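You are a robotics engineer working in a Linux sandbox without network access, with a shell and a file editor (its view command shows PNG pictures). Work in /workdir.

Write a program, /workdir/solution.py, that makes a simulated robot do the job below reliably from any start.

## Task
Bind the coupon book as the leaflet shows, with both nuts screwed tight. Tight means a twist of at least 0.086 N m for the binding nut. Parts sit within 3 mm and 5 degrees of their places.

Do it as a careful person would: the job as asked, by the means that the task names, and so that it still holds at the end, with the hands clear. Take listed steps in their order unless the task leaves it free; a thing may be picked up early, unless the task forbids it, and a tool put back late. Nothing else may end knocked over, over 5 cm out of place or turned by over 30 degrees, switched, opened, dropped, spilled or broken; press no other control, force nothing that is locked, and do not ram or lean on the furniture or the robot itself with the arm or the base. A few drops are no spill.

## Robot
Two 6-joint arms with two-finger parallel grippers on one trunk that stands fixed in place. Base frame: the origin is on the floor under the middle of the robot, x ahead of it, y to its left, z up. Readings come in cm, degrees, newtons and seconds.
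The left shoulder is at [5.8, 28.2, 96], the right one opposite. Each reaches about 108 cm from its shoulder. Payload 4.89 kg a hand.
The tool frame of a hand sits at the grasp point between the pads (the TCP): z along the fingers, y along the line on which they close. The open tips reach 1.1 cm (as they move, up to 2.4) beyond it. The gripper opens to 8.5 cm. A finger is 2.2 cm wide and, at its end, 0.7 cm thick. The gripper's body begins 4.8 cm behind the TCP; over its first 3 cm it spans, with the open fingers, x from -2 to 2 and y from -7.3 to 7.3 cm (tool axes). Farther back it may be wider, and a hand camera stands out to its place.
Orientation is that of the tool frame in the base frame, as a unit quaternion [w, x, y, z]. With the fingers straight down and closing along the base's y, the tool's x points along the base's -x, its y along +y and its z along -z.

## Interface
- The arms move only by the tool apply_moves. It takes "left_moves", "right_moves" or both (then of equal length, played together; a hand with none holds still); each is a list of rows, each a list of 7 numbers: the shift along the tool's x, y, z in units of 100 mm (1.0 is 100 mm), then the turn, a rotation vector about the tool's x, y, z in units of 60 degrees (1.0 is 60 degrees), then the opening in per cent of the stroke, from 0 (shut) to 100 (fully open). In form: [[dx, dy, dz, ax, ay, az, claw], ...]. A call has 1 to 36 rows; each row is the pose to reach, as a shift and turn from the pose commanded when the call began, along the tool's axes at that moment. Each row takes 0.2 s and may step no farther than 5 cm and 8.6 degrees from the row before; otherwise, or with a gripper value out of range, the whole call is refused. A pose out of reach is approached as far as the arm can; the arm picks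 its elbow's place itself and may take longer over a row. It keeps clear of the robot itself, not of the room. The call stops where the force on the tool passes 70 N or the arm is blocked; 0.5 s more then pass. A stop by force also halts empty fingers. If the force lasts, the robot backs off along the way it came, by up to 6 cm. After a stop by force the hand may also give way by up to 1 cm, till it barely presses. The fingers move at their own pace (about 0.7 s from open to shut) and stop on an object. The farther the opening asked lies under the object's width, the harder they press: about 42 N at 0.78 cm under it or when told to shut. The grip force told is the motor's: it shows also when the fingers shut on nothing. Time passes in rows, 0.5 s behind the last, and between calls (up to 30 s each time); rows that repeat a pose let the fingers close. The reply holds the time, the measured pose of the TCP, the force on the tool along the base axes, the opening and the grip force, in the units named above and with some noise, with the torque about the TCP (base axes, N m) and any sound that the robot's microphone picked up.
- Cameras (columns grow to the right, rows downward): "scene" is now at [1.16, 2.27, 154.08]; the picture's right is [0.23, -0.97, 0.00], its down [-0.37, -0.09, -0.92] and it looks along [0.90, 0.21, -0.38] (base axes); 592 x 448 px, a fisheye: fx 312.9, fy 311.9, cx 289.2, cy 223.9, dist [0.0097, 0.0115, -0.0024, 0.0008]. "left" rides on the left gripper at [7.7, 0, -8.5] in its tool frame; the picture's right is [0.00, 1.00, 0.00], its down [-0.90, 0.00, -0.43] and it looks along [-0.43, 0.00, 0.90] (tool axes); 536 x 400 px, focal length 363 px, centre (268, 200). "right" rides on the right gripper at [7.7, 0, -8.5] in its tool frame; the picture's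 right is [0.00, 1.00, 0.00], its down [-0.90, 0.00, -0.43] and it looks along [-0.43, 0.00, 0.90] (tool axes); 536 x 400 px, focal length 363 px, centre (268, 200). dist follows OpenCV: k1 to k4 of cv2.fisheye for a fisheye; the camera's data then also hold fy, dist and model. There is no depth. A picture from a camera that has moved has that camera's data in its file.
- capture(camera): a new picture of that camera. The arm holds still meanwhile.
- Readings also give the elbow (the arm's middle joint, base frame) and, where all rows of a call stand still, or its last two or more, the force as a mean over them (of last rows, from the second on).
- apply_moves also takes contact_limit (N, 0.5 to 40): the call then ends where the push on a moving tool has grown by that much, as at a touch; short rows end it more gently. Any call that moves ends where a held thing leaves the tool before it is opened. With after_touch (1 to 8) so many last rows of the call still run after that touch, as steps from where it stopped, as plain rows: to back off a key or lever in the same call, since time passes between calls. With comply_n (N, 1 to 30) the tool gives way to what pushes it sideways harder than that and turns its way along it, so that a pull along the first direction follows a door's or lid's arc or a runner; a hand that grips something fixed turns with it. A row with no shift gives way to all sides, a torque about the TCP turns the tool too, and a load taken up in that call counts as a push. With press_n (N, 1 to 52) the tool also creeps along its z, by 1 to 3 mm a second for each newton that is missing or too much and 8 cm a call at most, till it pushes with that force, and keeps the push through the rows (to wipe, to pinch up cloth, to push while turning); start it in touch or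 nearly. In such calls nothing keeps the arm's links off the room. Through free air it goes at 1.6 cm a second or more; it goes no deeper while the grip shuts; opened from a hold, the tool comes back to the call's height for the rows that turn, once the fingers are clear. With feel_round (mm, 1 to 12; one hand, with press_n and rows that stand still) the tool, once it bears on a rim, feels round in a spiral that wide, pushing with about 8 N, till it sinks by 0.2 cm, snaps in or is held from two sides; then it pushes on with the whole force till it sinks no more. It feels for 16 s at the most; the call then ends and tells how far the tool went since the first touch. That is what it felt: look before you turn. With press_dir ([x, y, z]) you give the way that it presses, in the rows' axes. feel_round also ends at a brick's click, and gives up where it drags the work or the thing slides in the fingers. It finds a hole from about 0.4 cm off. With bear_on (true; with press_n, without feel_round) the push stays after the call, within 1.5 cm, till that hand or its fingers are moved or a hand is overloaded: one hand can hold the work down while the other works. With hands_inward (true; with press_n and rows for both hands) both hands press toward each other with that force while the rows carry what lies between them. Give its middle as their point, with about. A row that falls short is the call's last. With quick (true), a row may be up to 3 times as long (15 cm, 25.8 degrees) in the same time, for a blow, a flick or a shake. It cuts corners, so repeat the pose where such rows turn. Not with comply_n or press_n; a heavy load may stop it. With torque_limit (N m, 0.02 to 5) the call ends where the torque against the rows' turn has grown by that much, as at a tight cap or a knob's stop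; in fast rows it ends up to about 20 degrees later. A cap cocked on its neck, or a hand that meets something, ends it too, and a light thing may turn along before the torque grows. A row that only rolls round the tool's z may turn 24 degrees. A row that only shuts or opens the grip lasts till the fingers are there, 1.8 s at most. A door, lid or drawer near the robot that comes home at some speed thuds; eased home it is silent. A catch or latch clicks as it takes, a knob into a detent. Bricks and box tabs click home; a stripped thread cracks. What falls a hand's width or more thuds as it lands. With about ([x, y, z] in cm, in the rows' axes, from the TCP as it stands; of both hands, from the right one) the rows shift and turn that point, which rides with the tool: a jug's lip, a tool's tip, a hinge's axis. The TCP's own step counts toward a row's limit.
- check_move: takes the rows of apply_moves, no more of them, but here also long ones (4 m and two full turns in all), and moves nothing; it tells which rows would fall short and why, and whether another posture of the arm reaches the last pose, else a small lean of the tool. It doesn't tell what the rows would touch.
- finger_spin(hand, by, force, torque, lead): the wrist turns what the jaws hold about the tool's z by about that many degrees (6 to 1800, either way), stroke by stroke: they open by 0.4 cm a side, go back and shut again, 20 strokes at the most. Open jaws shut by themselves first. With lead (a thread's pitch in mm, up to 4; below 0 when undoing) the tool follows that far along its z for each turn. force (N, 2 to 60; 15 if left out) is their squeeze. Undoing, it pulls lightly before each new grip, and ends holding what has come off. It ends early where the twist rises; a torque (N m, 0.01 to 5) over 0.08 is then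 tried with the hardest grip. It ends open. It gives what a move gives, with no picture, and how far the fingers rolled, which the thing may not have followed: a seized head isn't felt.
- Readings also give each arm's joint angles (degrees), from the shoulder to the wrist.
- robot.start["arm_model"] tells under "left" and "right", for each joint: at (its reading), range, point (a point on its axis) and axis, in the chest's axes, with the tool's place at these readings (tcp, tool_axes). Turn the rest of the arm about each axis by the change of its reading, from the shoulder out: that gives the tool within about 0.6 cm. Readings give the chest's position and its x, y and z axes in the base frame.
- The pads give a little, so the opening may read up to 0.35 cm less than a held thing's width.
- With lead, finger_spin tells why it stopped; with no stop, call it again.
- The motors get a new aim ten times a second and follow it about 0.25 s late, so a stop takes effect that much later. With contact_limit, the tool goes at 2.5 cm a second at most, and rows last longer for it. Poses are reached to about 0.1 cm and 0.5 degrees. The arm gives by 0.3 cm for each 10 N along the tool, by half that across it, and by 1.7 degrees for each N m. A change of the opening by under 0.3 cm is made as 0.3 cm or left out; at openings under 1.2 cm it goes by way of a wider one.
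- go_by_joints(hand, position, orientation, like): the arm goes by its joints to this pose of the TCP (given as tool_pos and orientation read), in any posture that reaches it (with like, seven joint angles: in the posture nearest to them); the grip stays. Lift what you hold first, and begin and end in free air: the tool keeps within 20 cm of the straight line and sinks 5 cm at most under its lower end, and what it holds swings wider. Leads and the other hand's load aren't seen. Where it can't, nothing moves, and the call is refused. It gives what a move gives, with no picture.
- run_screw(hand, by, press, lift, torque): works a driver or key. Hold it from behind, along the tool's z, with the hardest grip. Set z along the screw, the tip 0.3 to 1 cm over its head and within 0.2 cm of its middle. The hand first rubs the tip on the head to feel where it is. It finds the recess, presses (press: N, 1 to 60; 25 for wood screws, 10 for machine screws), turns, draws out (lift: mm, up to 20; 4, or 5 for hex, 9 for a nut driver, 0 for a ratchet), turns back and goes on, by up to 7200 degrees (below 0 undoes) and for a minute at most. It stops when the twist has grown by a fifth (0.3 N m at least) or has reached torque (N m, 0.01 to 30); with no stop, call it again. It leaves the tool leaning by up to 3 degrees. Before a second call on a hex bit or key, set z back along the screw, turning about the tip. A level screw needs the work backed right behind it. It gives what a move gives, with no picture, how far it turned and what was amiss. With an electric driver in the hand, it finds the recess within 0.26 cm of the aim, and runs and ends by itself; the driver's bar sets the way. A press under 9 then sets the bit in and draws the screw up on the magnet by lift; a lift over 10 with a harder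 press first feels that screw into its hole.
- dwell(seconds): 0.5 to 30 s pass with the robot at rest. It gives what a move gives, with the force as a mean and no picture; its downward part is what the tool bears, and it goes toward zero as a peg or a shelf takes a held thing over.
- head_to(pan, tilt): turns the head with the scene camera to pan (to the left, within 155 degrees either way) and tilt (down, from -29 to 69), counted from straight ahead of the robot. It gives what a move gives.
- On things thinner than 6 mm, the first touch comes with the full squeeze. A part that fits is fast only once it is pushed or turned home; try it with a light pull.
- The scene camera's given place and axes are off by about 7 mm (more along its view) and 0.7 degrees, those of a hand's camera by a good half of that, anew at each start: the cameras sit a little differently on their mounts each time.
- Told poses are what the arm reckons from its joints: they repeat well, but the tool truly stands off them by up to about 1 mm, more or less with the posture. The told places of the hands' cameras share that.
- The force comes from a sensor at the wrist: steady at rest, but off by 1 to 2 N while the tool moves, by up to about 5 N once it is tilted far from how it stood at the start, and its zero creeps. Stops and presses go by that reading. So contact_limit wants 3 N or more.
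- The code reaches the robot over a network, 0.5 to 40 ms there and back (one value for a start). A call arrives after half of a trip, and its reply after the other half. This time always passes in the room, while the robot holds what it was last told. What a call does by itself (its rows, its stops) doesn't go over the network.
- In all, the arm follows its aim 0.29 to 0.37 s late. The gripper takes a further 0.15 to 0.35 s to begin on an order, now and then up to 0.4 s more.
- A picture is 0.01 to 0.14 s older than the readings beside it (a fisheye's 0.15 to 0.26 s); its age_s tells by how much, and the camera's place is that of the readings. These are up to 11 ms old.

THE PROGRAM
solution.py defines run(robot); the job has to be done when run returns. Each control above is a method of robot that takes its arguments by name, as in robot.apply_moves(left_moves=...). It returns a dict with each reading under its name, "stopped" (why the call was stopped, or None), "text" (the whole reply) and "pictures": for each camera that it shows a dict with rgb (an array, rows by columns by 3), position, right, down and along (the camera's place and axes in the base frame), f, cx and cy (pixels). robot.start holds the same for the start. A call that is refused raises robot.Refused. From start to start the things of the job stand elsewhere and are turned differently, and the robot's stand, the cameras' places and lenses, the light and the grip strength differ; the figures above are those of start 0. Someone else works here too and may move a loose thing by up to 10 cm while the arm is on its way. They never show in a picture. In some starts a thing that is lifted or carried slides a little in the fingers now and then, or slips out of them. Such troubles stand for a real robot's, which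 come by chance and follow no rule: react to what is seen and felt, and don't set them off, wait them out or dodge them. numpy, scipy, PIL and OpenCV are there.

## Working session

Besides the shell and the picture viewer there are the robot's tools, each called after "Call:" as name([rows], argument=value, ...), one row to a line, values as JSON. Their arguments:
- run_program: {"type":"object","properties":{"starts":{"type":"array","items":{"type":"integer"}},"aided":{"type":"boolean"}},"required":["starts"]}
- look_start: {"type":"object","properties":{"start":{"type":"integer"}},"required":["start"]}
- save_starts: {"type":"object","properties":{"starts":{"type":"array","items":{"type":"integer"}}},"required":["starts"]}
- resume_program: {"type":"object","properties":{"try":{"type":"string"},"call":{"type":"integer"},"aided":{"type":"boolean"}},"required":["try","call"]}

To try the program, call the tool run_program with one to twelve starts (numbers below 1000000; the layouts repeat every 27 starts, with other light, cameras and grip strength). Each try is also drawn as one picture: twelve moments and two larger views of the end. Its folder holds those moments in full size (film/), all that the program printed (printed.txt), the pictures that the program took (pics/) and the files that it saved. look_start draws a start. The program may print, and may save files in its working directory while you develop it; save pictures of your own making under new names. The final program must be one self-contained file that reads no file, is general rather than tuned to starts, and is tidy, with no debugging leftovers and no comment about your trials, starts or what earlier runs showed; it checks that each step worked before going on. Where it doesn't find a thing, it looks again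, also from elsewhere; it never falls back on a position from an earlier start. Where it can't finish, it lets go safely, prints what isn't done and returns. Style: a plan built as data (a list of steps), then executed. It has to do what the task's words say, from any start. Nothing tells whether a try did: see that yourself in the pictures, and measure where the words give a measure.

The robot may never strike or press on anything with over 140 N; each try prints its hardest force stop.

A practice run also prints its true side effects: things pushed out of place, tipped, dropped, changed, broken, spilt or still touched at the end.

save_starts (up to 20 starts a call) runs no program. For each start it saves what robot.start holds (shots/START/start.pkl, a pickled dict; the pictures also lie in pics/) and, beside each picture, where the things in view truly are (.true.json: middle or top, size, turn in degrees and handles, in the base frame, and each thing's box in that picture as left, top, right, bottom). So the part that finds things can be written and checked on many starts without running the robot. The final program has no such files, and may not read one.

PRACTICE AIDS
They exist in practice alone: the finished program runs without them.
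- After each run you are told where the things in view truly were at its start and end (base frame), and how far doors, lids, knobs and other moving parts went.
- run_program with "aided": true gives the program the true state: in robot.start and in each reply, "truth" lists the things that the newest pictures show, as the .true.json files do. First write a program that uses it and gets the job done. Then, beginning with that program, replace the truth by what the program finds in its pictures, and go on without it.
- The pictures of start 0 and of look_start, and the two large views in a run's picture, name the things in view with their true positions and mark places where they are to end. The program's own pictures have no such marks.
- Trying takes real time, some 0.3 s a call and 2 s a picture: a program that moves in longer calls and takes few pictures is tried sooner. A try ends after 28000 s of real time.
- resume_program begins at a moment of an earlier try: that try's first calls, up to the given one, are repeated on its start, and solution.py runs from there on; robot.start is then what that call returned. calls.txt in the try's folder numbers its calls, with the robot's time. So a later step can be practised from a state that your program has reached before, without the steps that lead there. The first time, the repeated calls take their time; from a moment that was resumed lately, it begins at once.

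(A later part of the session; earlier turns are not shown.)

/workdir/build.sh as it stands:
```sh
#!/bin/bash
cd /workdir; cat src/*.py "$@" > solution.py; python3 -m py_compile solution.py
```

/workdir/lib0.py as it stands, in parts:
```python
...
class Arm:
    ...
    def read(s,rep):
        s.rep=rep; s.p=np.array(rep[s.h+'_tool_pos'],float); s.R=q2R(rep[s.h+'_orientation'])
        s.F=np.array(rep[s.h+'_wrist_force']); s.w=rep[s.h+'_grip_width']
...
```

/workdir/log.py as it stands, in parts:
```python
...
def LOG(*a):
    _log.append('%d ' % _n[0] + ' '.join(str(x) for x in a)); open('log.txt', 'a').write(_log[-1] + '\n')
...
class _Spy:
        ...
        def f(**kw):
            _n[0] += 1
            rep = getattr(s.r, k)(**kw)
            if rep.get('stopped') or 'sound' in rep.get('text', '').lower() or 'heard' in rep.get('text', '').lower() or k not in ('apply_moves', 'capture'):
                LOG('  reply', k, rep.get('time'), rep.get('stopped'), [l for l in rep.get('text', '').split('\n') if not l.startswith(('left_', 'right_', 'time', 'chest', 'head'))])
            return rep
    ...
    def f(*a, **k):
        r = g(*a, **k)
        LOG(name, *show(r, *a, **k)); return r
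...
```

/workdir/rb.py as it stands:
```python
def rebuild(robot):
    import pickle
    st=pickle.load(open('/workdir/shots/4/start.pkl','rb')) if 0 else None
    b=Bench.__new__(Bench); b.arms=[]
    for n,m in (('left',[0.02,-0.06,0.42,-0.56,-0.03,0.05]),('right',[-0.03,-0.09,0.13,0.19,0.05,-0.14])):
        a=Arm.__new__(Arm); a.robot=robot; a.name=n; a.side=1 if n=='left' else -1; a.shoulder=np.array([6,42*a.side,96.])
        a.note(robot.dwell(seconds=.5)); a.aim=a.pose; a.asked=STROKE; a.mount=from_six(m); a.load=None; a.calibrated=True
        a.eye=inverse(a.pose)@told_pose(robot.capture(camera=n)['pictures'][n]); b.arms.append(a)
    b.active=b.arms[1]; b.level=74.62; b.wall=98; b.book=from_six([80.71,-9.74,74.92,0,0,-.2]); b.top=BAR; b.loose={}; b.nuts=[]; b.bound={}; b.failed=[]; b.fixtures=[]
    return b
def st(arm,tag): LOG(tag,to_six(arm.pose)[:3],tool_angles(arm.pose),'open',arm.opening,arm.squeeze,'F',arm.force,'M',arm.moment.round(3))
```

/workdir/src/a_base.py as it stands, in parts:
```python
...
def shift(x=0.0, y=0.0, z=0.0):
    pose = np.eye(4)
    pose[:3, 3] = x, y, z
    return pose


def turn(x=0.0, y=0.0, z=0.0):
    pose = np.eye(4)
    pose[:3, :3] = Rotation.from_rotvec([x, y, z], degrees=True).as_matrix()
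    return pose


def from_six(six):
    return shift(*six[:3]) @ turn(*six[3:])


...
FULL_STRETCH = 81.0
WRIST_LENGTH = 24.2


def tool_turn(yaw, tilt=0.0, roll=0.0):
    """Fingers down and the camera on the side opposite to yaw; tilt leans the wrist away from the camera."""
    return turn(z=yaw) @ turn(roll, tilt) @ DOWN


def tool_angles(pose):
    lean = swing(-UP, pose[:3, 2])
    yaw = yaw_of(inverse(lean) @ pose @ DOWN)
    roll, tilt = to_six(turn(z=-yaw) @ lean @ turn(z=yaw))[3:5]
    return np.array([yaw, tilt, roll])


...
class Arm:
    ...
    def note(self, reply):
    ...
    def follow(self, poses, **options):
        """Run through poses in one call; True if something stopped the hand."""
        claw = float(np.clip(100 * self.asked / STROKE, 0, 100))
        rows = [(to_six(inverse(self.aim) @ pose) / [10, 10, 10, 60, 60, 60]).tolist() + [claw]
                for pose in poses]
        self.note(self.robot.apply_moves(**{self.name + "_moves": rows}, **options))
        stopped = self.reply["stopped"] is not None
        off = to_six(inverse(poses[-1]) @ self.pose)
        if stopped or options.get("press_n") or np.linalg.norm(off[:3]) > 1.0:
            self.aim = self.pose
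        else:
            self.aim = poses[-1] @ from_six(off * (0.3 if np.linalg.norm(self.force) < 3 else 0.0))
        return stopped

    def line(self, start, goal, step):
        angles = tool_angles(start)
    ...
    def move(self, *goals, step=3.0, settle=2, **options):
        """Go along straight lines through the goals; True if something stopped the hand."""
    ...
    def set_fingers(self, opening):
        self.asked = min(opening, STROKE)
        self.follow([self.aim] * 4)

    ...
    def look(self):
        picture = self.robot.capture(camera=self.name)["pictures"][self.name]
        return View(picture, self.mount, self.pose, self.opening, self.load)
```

```bash
cd /workdir && cat > lg.sh <<'E'
#!/bin/bash
sed -E -e "s/[\"'](left|right) joints allow[^\"]*\",? ?//g" -e 's/; the commanded pose now lies[^"[]*//g' -e 's/\[ *"stopped in row[^]]*\]//' -e 's/ +/ /g' runs/$1*/log.txt | cut -c1-${2:-220}
E
chmod +x lg.sh; ./lg.sh 013
```

```text
1 reply dwell 416.7 None []
3 reply dwell 417.7 None []
4 start [ 80.75 -14.73 79.8 ] [-90. -0.57 -0.08] open 2.75 0.0 F [ 0.1 0.3 -0.3] M [-0.04 0.03 0.01]
6 shut [ 80.76 -14.73 79.81] [40.13 0.18 0.19] open 1.81 26.5 F [ 0.2 -0.2 0. ] M [0.01 0. 0.01]
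7 press [ 80.81 -14.7 79.65] [40.24 -0.11 -0.04] open 1.76 25.1 F [-1. -1.2 10.6] M [0. 0.02 0.03]
8 turn False [ 80.88 -14.73 79.6 ] [-15.98 -0.32 0.16] open 1.76 25.1 F [-1.3 -1.3 12.6] M [-0.02 0.06 0.03]
9 turn False [ 80.89 -14.74 79.57] [-71.77 0.13 0.19] open 1.76 25.0 F [-1.1 -1.1 10.4] M [-0.03 -0.03 0.02]
10 turn False [ 80.84 -14.7 79.53] [-127.79 0.51 0.25] open 1.76 25.1 F [-0.4 -0.9 10.7] M [-0.04 0.04 0.04]
12 open [ 80.84 -14.7 79.54] [-127.79 0.51 0.25] open 2.79 0.0 F [ 0.1 -0.1 0. ] M [0.01 0.01 0.02]
14 shut [ 80.73 -14.72 78.96] [39.62 0.46 0.41] open 1.85 27.0 F [ 0. -0.1 0.3] M [ 0.01 -0.04 0.01]
15 press [ 80.78 -14.69 78.76] [39.73 0.5 0.3 ] open 1.81 25.2 F [-3.4 -0.9 11.4] M [-0.03 0.06 0.02]
16 reply apply_moves 442.4 stopped in row 3 (right hand): the torque grew by the amount asked; the commanded pose is now the measured one ['stopped in row 3 (right hand): the torque grew by the amount asked; the commande
16 turn True [ 80.77 -14.64 78.74] [36.47 0.4 0.25] open 1.81 24.8 F [-0.4 0.7 0.7] M [ 0.05 0.04 -0.01]
17 reply dwell 443.9 None []
17 dwell [ 80.79 -14.67 78.74] [36.83 0.4 0.25] open 1.81 24.7 F [-0.1 0.6 -0.2] M [-0.01 -0.02 -0.01]
19 more [ 80.88 -14.67 78.54] [33.1 0.22 0.07] open 1.76 23.8 F [-2.8 0.9 11.5] M [0.02 0.13 0.03]
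20 more [ 80.88 -14.67 78.53] [29.66 0.3 0.2 ] open 1.76 24.8 F [-2. -1.7 13.1] M [ 0.02 -0.03 0.32]
```

```bash
cd /workdir && cat > x4.py <<'E'
def run(robot):
    robot=_Spy(robot); b=rebuild(robot); L,R=b.arms; st(R,'start')
    def yawto(y):
        y0=tool_angles(R.aim)[0]; n=int(abs(y-y0)/18)+1
        R.follow([R.aim@turn(z=(y0-y)*t) for t in np.arange(1,n+1)/n]); st(R,'yaw')
    R.asked=2.75; yawto(40)
    R.set_fingers(0.9); st(R,'shut')
    R.follow([R.aim]*6,press_n=12); st(R,'press'); LOG(R.reply['text'][-400:])
    R.note(robot.dwell(seconds=1)); st(R,'dwell')
    R.follow([R.aim]*3); st(R,'still')
    R.follow([R.aim@turn(z=5)]*3); st(R,'turn5')
    R.follow([R.aim@turn(z=a) for a in np.arange(1,9)*7]+[R.aim@turn(z=56)]*2,press_n=12,torque_limit=0.12); st(R,'pturn')
    R.note(robot.dwell(seconds=1)); st(R,'dwell')
    R.follow([R.aim@turn(z=a) for a in np.arange(1,9)*7]+[R.aim@turn(z=56)]*2,press_n=12,torque_limit=0.12); st(R,'pturn')
    R.set_fingers(2.75); st(R,'open')
    R.note(robot.dwell(seconds=1)); st(R,'dwell')
    R.follow([R.aim]*3); st(R,'still')
    R.follow([R.aim@turn(z=-5)]*3); st(R,'turn-5')
    R.follow([R.aim@shift(z=-.3)]*3); st(R,'up .3')
E
./build.sh log.py rb.py x4.py
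```

```text
(no output)
```

Call:
resume_program(try="012_start4", call=208)

```text
start 4: the program ran to its end; ended at 443 s after 18 calls; force stops 0; side effects: book bar is still touched; picture: runs/014_start4/film.png
truly, at the start (base frame, cm): blue coupon middle [76.3, 11.7, 75.6], turned -90.0 degrees; green coupon middle [67.4, -31.3, 75.6], turned -90.0 degrees; yellow coupon middle [67.5, 11.7, 75.6], turned -90.0 degrees; pink coupon middle [76.2, -31.3, 75.6], turned -90.0 degrees; front cover middle [85.5, 11.7, 75.6], turned -90.0 degrees; binding bar middle [86.7, -27.8, 75.0], turned -116.0 degrees; binding nut middle [67.2, -8.8, 75.2], turned 77.0 degrees; binding nut middle [69.6, -4.1, 75.2], turned -153.0 degrees; back cover middle [78.7, -9.8, 76.0], turned -90.0 degrees; brown work board middle [78.7, -9.8, 74.7], turned -90.0 degrees
truly, at the end (base frame, cm): blue coupon middle [79.8, -9.4, 75.0], turned -100.0 degrees; green coupon middle [79.7, -9.5, 75.2], turned -100.0 degrees; yellow coupon middle [79.8, -9.5, 75.4], turned -100.0 degrees; front cover middle [80.2, -9.5, 75.8], turned -100.0 degrees; binding bar middle [81.8, -9.9, 76.4], turned -100.0 degrees; binding nut middle [80.9, -14.7, 77.7], turned -54.0 degrees; back cover middle [79.8, -9.5, 76.0], turned -100.0 degrees; brown work board middle [78.7, -9.8, 74.7], turned -90.0 degrees; coupon book leaflet middle [109.9, -6.9, 87.3], turned -92.0 degrees
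```

```bash
cd /workdir && ./lg.sh 014 400
```

```text
1 reply dwell 416.7 None []
3 reply dwell 417.7 None []
4 start [ 80.76 -14.74 79.81] [-90. -0.49 -0.16] open 2.75 0.0 F [ 0.1 0.3 -0.3] M [-0.04 0.03 0.01]
5 yaw [ 80.76 -14.76 79.81] [39.99 0.37 -0.35] open 2.75 0.2 F [-0.1 0.1 -0.4] M [-0.01 -0.01 0.02]
6 shut [ 80.76 -14.75 79.83] [40.13 0.26 -0.39] open 1.81 26.6 F [-0.3 -0.3 0. ] M [ 0.02 -0.04 0.02]
7 press [ 80.81 -14.71 79.64] [40.13 0.05 -0.47] open 1.76 25.9 F [-1.3 -1.2 12.2] M [-0.02 0.04 0.04]
7 -1.51, -0.88, 9.8]
right_moment: [-0.02, 0.04, 0.04]
right_grip_width: 1.76
right_grasp_force: 25.9
right_joint angles: [10.5, 52.5, 0.0, 64.9, 117.6, 90.5, -29.6]
right_elbow: [38.99, -35.19, 121.88]
right joints allow a turn about the tool's z of: [200.0, -140.0]
chest position: [-0.03, 0.0, 96.0]
chest axes: [[1.0, 0.0, 0.0004], [0.0, 1.0, 0.0], [-0.0004, 0.0, 1.0]]
head pan, tilt: [-9.5, 47.2]
8 reply dwell 425.5 None []
8 dwell [ 80.82 -14.69 79.64] [40.13 0.05 -0.47] open 1.76 25.2 F [-0.9 -0.9 12.2] M [0.01 0.02 0.03]
9 still [ 80.83 -14.69 79.64] [40.13 0.05 -0.47] open 1.76 25.1 F [-0.6 -0.6 12.1] M [0.01 0.02 0.03]
10 turn5 [ 80.84 -14.7 79.63] [35.17 0.1 -0.33] open 1.76 24.9 F [-0.3 0.6 12.3] M [0.01 0. 0.02]
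11 pturn [ 80.89 -14.72 79.59] [-20.87 -0.04 -0.23] open 1.76 25.4 F [-0.7 -1.2 12.2] M [-0.03 0. 0.02]
12 reply dwell 432.2 None []
12 dwell [ 80.9 -14.71 79.59] [-20.87 -0.04 -0.23] open 1.76 25.1 F [-0.6 -0.8 12.1] M [-0.02 -0.03 0.03]
13 pturn [ 80.87 -14.7 79.55] [-76.93 -0.43 0.2 ] open 1.76 25.1 F [-1.5 -1.5 12.5] M [0.04 0.05 0.03]
14 open [ 80.87 -14.7 79.57] [-76.93 -0.52 0.27] open 2.79 0.1 F [ 0. -0.1 0.1] M [0.01 0. 0.02]
15 reply dwell 438.7 None []
15 dwell [ 80.87 -14.7 79.57] [-76.93 -0.52 0.27] open 2.79 0.1 F [-0.3 -0.1 0.3] M [ 0.02 -0.04 0.01]
16 still [ 80.87 -14.7 79.57] [-76.93 -0.52 0.27] open 2.79 0.0 F [ 0.3 -0.2 0.3] M [0.02 0.04 0.01]
17 turn-5 [ 80.86 -14.73 79.24] [-72.18 -0.25 0.04] open 2.83 1.1 F [ 0.4 -1.1 6.9] M [-0.03 -0.03 -0.01]
18 up .3 [ 80.83 -14.72 79.32] [-72.02 -0.23 -0.12] open 2.79 0.8 F [ 1. -0.1 2.1] M [ 0.02 -0.03 0. ]
```

```bash
cd /workdir && python3 - <<'E'
s=open('src/a_base.py').read()
old=s[s.index("        if stopped or options.get(\"press_n\")"):s.index("        return stopped\n\n    def line")]
new='''        unloaded = np.linalg.norm(self.force) < 3
        if options.get("press_n") and not stopped:
            self.aim = self.pose @ shift(z=GIVE * options["press_n"])
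        elif stopped or np.linalg.norm(off[:3]) > (0.2 if unloaded else 1.0):
            self.aim = self.pose
        else:
            self.aim = poses[-1] @ from_six(off * 0.3 * unloaded)
'''
s=s.replace(old,new).replace('WRIST_LENGTH = 24.2\n','WRIST_LENGTH = 24.2\nGIVE = 0.03\n')
open('src/a_base.py','w').write(s)
E
cat > x4.py <<'E'
def run(robot):
    robot=_Spy(robot); b=rebuild(robot); L,R=b.arms; st(R,'start')
    xy=np.array([80.75,-14.8]); z=80.0
    for stroke in range(6):
        R.asked=3.0
        R.move(shift(z=.7)@R.aim); st(R,'up')
        R.move(shift(*xy,z+.5)@tool_turn(110),shift(*xy,z)@tool_turn(110)); st(R,'ready')
        R.set_fingers(0.9); st(R,'shut')
        R.follow([R.aim]*6,press_n=12); st(R,'press'); z0=R.pose[2,3]
        stop=R.follow([R.aim@turn(z=a) for a in np.arange(1,29)*8]+[R.aim@turn(z=224)]*2,press_n=12,torque_limit=0.08); st(R,' turn %s'%stop)
        if stop: break
        z-=.06
        R.set_fingers(3.0); R.look()
    R.note(robot.dwell(seconds=1)); st(R,'dwell'); R.look()
    R.follow([R.aim]*6,press_n=12); st(R,'press')
    for k in range(12):
        stop=R.follow([R.aim@turn(z=a) for a in (2,4,4,4,4,4,4,4)],press_n=12); st(R,' more')
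        if abs(R.moment[2])>.2: break
    R.look()
    R.set_fingers(3); R.move(shift(z=5)@R.aim); R.look()
E
./build.sh log.py rb.py x4.py
```

```text
(no output)
```

Call:
resume_program(try="012_start4", call=208)

```text
start 4: the program ran to its end; ended at 535 s after 52 calls; force stops 0; side effects: none; picture: runs/015_start4/film.png
truly, at the start (base frame, cm): blue coupon middle [76.3, 11.7, 75.6], turned -90.0 degrees; green coupon middle [67.4, -31.3, 75.6], turned -90.0 degrees; yellow coupon middle [67.5, 11.7, 75.6], turned -90.0 degrees; pink coupon middle [76.2, -31.3, 75.6], turned -90.0 degrees; front cover middle [85.5, 11.7, 75.6], turned -90.0 degrees; binding bar middle [86.7, -27.8, 75.0], turned -116.0 degrees; binding nut middle [67.2, -8.8, 75.2], turned 77.0 degrees; binding nut middle [69.6, -4.1, 75.2], turned -153.0 degrees; back cover middle [78.7, -9.8, 76.0], turned -90.0 degrees; brown work board middle [78.7, -9.8, 74.7], turned -90.0 degrees
truly, at the end (base frame, cm): blue coupon middle [79.7, -9.5, 75.0], turned -101.0 degrees; green coupon middle [79.7, -9.6, 75.2], turned -101.0 degrees; yellow coupon middle [79.7, -9.6, 75.4], turned -101.0 degrees; pink coupon middle [79.7, -9.6, 75.6], turned -101.0 degrees; front cover middle [80.1, -9.6, 75.8], turned -101.0 degrees; binding bar middle [81.7, -10.0, 76.4], turned -101.0 degrees; binding nut middle [80.8, -14.9, 77.5], turned -169.0 degrees; back cover middle [79.8, -9.6, 76.0], turned -101.0 degrees; brown work board middle [78.7, -9.8, 74.7], turned -90.0 degrees; coupon book leaflet middle [109.9, -6.9, 87.3], turned -92.0 degrees
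```

```bash
cd /workdir && ./lg.sh 015 200
```

```text
1 reply dwell 416.7 None []
3 reply dwell 417.8 None []
4 start [ 80.76 -14.74 79.81] [-90. -0.49 -0.16] open 2.75 0.0 F [-0.2 0.1 -0.2] M [-0.01 -0.01 0.01]
5 up [ 80.75 -14.74 80.48] [-90. -0.49 -0.16] open 3.09 0.2 F [-0.3 -0.1 -0.6] M [ 0.02 -0.03 0. ]
7 ready [ 80.76 -14.75 80. ] [109.95 -0.35 0.1 ] open 3.09 0.1 F [ 0.1 -0.2 0.3] M [0.03 0.01 0.02]
8 shut [ 80.76 -14.75 80.01] [109.95 -0.25 0.04] open 1.89 28.2 F [-0.1 -0.4 0.3] M [ 0.06 -0.02 0.02]
9 press [ 80.83 -14.76 79.99] [110.11 -0.32 -0.06] open 1.89 27.6 F [-1.8 1. 11.4] M [0.04 0.04 0.03]
10 turn False [ 80.88 -14.75 79.6 ] [-113.99 0.16 0.38] open 1.76 25.6 F [-1.4 -1. 12.6] M [0. 0.03 0.03]
13 up [ 80.77 -14.84 79.64] [-113.99 0. 0. ] open 3.0 0.0 F [0.2 0. 0. ] M [0.01 0.04 0. ]
15 ready [ 80.77 -14.81 79.95] [109.95 0.07 0.09] open 3.0 0.0 F [-0.2 0.2 0. ] M [-0.01 -0.02 0.01]
16 shut [ 80.7 -14.78 79.96] [109.95 0. 0. ] open 1.81 24.6 F [0.2 0. 0.1] M [ 0. -0.06 -0.01]
17 press [ 80.77 -14.78 79.86] [110.11 0.09 -0.07] open 1.81 24.6 F [-2.4 -0.5 11.1] M [-0.04 0. 0.02]
18 turn False [ 80.8 -14.72 79.64] [-113.92 0.23 0.28] open 1.81 24.7 F [ 0.4 0.9 10.8] M [-0.01 0. 0.02]
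21 up [ 80.71 -14.71 79.64] [-113.92 0.06 -0.1 ] open 3.0 0.2 F [ 0. -0.3 0.1] M [ 0.05 -0.01 0. ]
23 ready [ 80.76 -14.8 79.89] [109.95 0.09 -0.07] open 3.0 0.1 F [-0.4 0.1 0.5] M [ 0. -0.06 0.02]
24 shut [ 80.77 -14.8 79.9 ] [109.95 0.09 -0.07] open 1.81 24.5 F [-0.2 0. 0.4] M [ 0.01 -0.06 0. ]
25 press [ 80.82 -14.79 79.85] [109.95 0.12 -0.23] open 1.81 24.9 F [-3. -0.7 11.3] M [-0.01 -0.04 0.03]
26 turn False [ 80.89 -14.75 79.58] [-113.67 0.19 0.13] open 1.81 24.7 F [-0.5 0.6 12.8] M [ 0.02 -0.02 0.03]
29 up [ 80.76 -14.86 79.6 ] [-113.67 0.13 0.22] open 3.0 0.0 F [-0.1 0.2 0. ] M [-0.02 -0.01 0.01]
31 ready [ 80.68 -14.8 79.85] [109.7 0.2 0.28] open 2.96 0.0 F [0.2 0.4 0.1] M [-0.05 0.03 0.01]
32 shut [ 80.69 -14.8 79.86] [109.63 0.2 0.28] open 1.81 24.5 F [0.5 0.3 0.3] M [-0.02 0.01 0.01]
33 press [ 80.76 -14.79 79.71] [109.7 0.29 0.22] open 1.81 24.9 F [-2.6 -0.4 12.5] M [-0.07 0.07 0.03]
34 turn False [ 80.85 -14.77 79.51] [-113.99 0.07 0.32] open 1.81 24.5 F [-1.8 -1.2 12.6] M [-0.02 0.04 0.03]
37 up [ 80.75 -14.77 79.63] [-113.99 -0.03 -0.16] open 3.0 0.0 F [0.4 0. 0.1] M [0.01 0.05 0. ]
39 ready [ 80.76 -14.81 79.72] [109.7 0.03 -0.16] open 2.96 0.1 F [-0.1 -0.1 0.2] M [ 0.02 -0.02 0.02]
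40 shut [ 80.76 -14.81 79.73] [109.7 0.03 -0.16] open 1.81 24.8 F [0.4 0.1 0.6] M [0.02 0. 0.03]
41 press [ 80.75 -14.79 79.66] [109.7 0.03 -0.16] open 1.81 24.7 F [-3.2 -0.7 11.5] M [-0.05 0.11 0.04]
42 reply apply_moves 520.9 stopped in row 10 (right hand): the torque grew by the amount asked; the commanded pose is now the measured one ['stopped in row 10 (right hand): the torque grew by the amou
42 turn True [ 80.76 -14.78 79.54] [41.22 -0.11 -0.04] open 1.81 25.5 F [0.2 0.1 0.6] M [ 0.05 0.03 -0.07]
43 reply dwell 522.4 None []
43 dwell [ 80.75 -14.78 79.54] [41.84 -0.11 -0.04] open 1.81 24.6 F [ 0. 0.3 -0.1] M [0. 0.04 0. ]
45 press [ 80.77 -14.76 79.45] [41.94 -0.21 -0.08] open 1.76 24.6 F [-3.5 -0.6 11.1] M [-0.03 0.08 0.02]
46 more [ 80.77 -14.76 79.42] [38.07 -0.43 -0.15] open 1.76 24.5 F [-3.4 -0.7 11.7] M [0. 0.03 0.06]
47 more [ 80.77 -14.75 79.41] [33.97 -0.51 -0.28] open 1.76 25.0 F [-3.1 -0.9 11.6] M [0.01 0. 0.05]
48 more [ 80.79 -14.75 79.4 ] [30.27 -0.3 -0.2 ] open 1.76 25.3 F [-3.2 -1.1 11.3] M [0.01 0.11 0.24]
```

```bash
cd /workdir && cat > x4.py <<'E'
def run(robot):
    robot=_Spy(robot); b=rebuild(robot); L,R=b.arms; st(R,'start')
    xy=np.array([80.78,-14.85]); z=79.85
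    R.asked=3.0
    R.move(shift(z=.7)@R.aim)
    R.move(shift(*xy,z+.5)@tool_turn(110),shift(*xy,z)@tool_turn(110)); st(R,'ready')
    R.set_fingers(0); st(R,'shut')
    R.follow([R.aim]*6,press_n=10); st(R,'press')
    R.follow([R.aim@turn(z=a) for a in np.arange(1,6)*8]+[R.aim@turn(z=40)]*2,press_n=10); st(R,'40')
    R.look()
    out=[]
    for k in range(50):
        R.follow([R.aim@turn(z=1.7)]*4); out.append('%.1f:%.2f(%.2f,%.0f)'%(tool_angles(R.pose)[0],R.moment[2],R.pose[2,3],R.force[2]))
        if R.moment[2]>.6 or R.reply['stopped']: break
    for i in range(0,len(out),8): LOG(' '.join(out[i:i+8]))
    R.look()
    R.set_fingers(3); R.move(shift(z=5)@R.aim); R.look()
E
./build.sh log.py rb.py x4.py
```

```text
(no output)
```

Call:
resume_program(try="015_start4", call=245)

```text
start 4: the program ran to its end; ended at 602 s after 65 calls; force stops 0; side effects: none; picture: runs/016_start4/film.png
truly, at the start (base frame, cm): blue coupon middle [76.3, 11.7, 75.6], turned -90.0 degrees; green coupon middle [67.4, -31.3, 75.6], turned -90.0 degrees; yellow coupon middle [67.5, 11.7, 75.6], turned -90.0 degrees; pink coupon middle [76.2, -31.3, 75.6], turned -90.0 degrees; front cover middle [85.5, 11.7, 75.6], turned -90.0 degrees; binding bar middle [86.7, -27.8, 75.0], turned -116.0 degrees; binding nut middle [67.2, -8.8, 75.2], turned 77.0 degrees; binding nut middle [69.6, -4.1, 75.2], turned -153.0 degrees; back cover middle [78.7, -9.8, 76.0], turned -90.0 degrees; brown work board middle [78.7, -9.8, 74.7], turned -90.0 degrees
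truly, at the end (base frame, cm): blue coupon middle [80.7, -9.6, 75.0], turned -109.0 degrees; green coupon middle [80.6, -9.6, 75.2], turned -109.0 degrees; yellow coupon middle [80.7, -9.6, 75.4], turned -109.0 degrees; pink coupon middle [80.6, -9.6, 75.6], turned -109.0 degrees; front cover middle [81.0, -9.7, 75.8], turned -109.0 degrees; binding bar middle [82.6, -10.3, 76.4], turned -109.0 degrees; binding nut middle [81.0, -14.9, 77.5], turned 157.0 degrees; back cover middle [80.7, -9.6, 76.0], turned -109.0 degrees; brown work board middle [78.7, -9.8, 74.7], turned -90.0 degrees; coupon book leaflet middle [109.9, -6.9, 87.3], turned -92.0 degrees
```

```bash
cd /workdir && ./lg.sh 016 250
```

```text
1 reply dwell 507.6 None []
3 reply dwell 508.6 None []
4 start [ 80.76 -14.78 79.61] [-113.99 0.03 -0.25] open 3.0 0.1 F [0.2 0.1 0. ] M [0.01 0.02 0. ]
7 ready [ 80.74 -14.8 79.82] [109.7 0.25 -0.04] open 2.96 0.1 F [ 0. -0.1 -0.1] M [0.01 0. 0.02]
8 shut [ 80.74 -14.8 79.83] [109.7 0.25 -0.04] open 1.81 34.7 F [ 0.2 -0.1 0.6] M [0.02 0. 0.01]
9 press [ 80.74 -14.8 79.83] [109.79 0.28 -0.2 ] open 1.81 34.3 F [-3. -0.8 9.9] M [-0.01 0.05 0.03]
10 40 [ 80.72 -14.79 79.82] [70.05 0.36 -0.31] open 1.81 35.0 F [-2.5 -0.7 10.1] M [-0.01 0.13 0.04]
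61 68.5:0.04(79.82,12) 66.5:0.03(79.81,12) 64.8:0.03(79.81,10) 63.2:0.04(79.80,10) 61.3:0.05(79.80,10) 59.9:0.06(79.80,9) 58.2:0.01(79.79,10) 56.5:0.04(79.79,10)
61 54.6:0.06(79.79,10) 53.1:0.05(79.79,10) 51.1:0.02(79.78,10) 49.6:0.05(79.78,9) 48.1:0.06(79.77,10) 46.1:0.06(79.77,10) 44.7:0.06(79.76,9) 42.8:0.06(79.76,9)
61 41.0:0.08(79.76,9) 39.5:0.07(79.75,10) 37.8:0.07(79.74,10) 36.1:0.07(79.74,10) 34.4:0.08(79.73,10) 32.6:0.09(79.73,9) 30.7:0.10(79.72,9) 29.4:0.08(79.72,9)
61 27.5:0.09(79.71,9) 25.9:0.08(79.71,8) 24.2:0.12(79.71,8) 22.4:0.12(79.71,7) 20.7:0.12(79.72,8) 19.1:0.11(79.71,7) 17.2:0.07(79.71,7) 15.7:0.15(79.70,7)
61 13.9:0.12(79.70,6) 12.6:0.13(79.70,7) 10.8:0.12(79.70,6) 9.1:0.13(79.69,6) 7.2:0.15(79.68,7) 5.4:0.16(79.68,7) 3.9:0.18(79.68,7) 2.2:0.15(79.67,7)
61 0.5:0.16(79.67,7) -1.4:0.15(79.67,6) -2.6:0.16(79.67,6) -4.5:0.15(79.66,6) -6.4:0.15(79.65,7) -8.1:0.15(79.64,6) -9.8:0.18(79.63,7) -11.5:0.18(79.63,7)
61 -13.0:0.17(79.61,7) -14.9:0.17(79.60,7)
```

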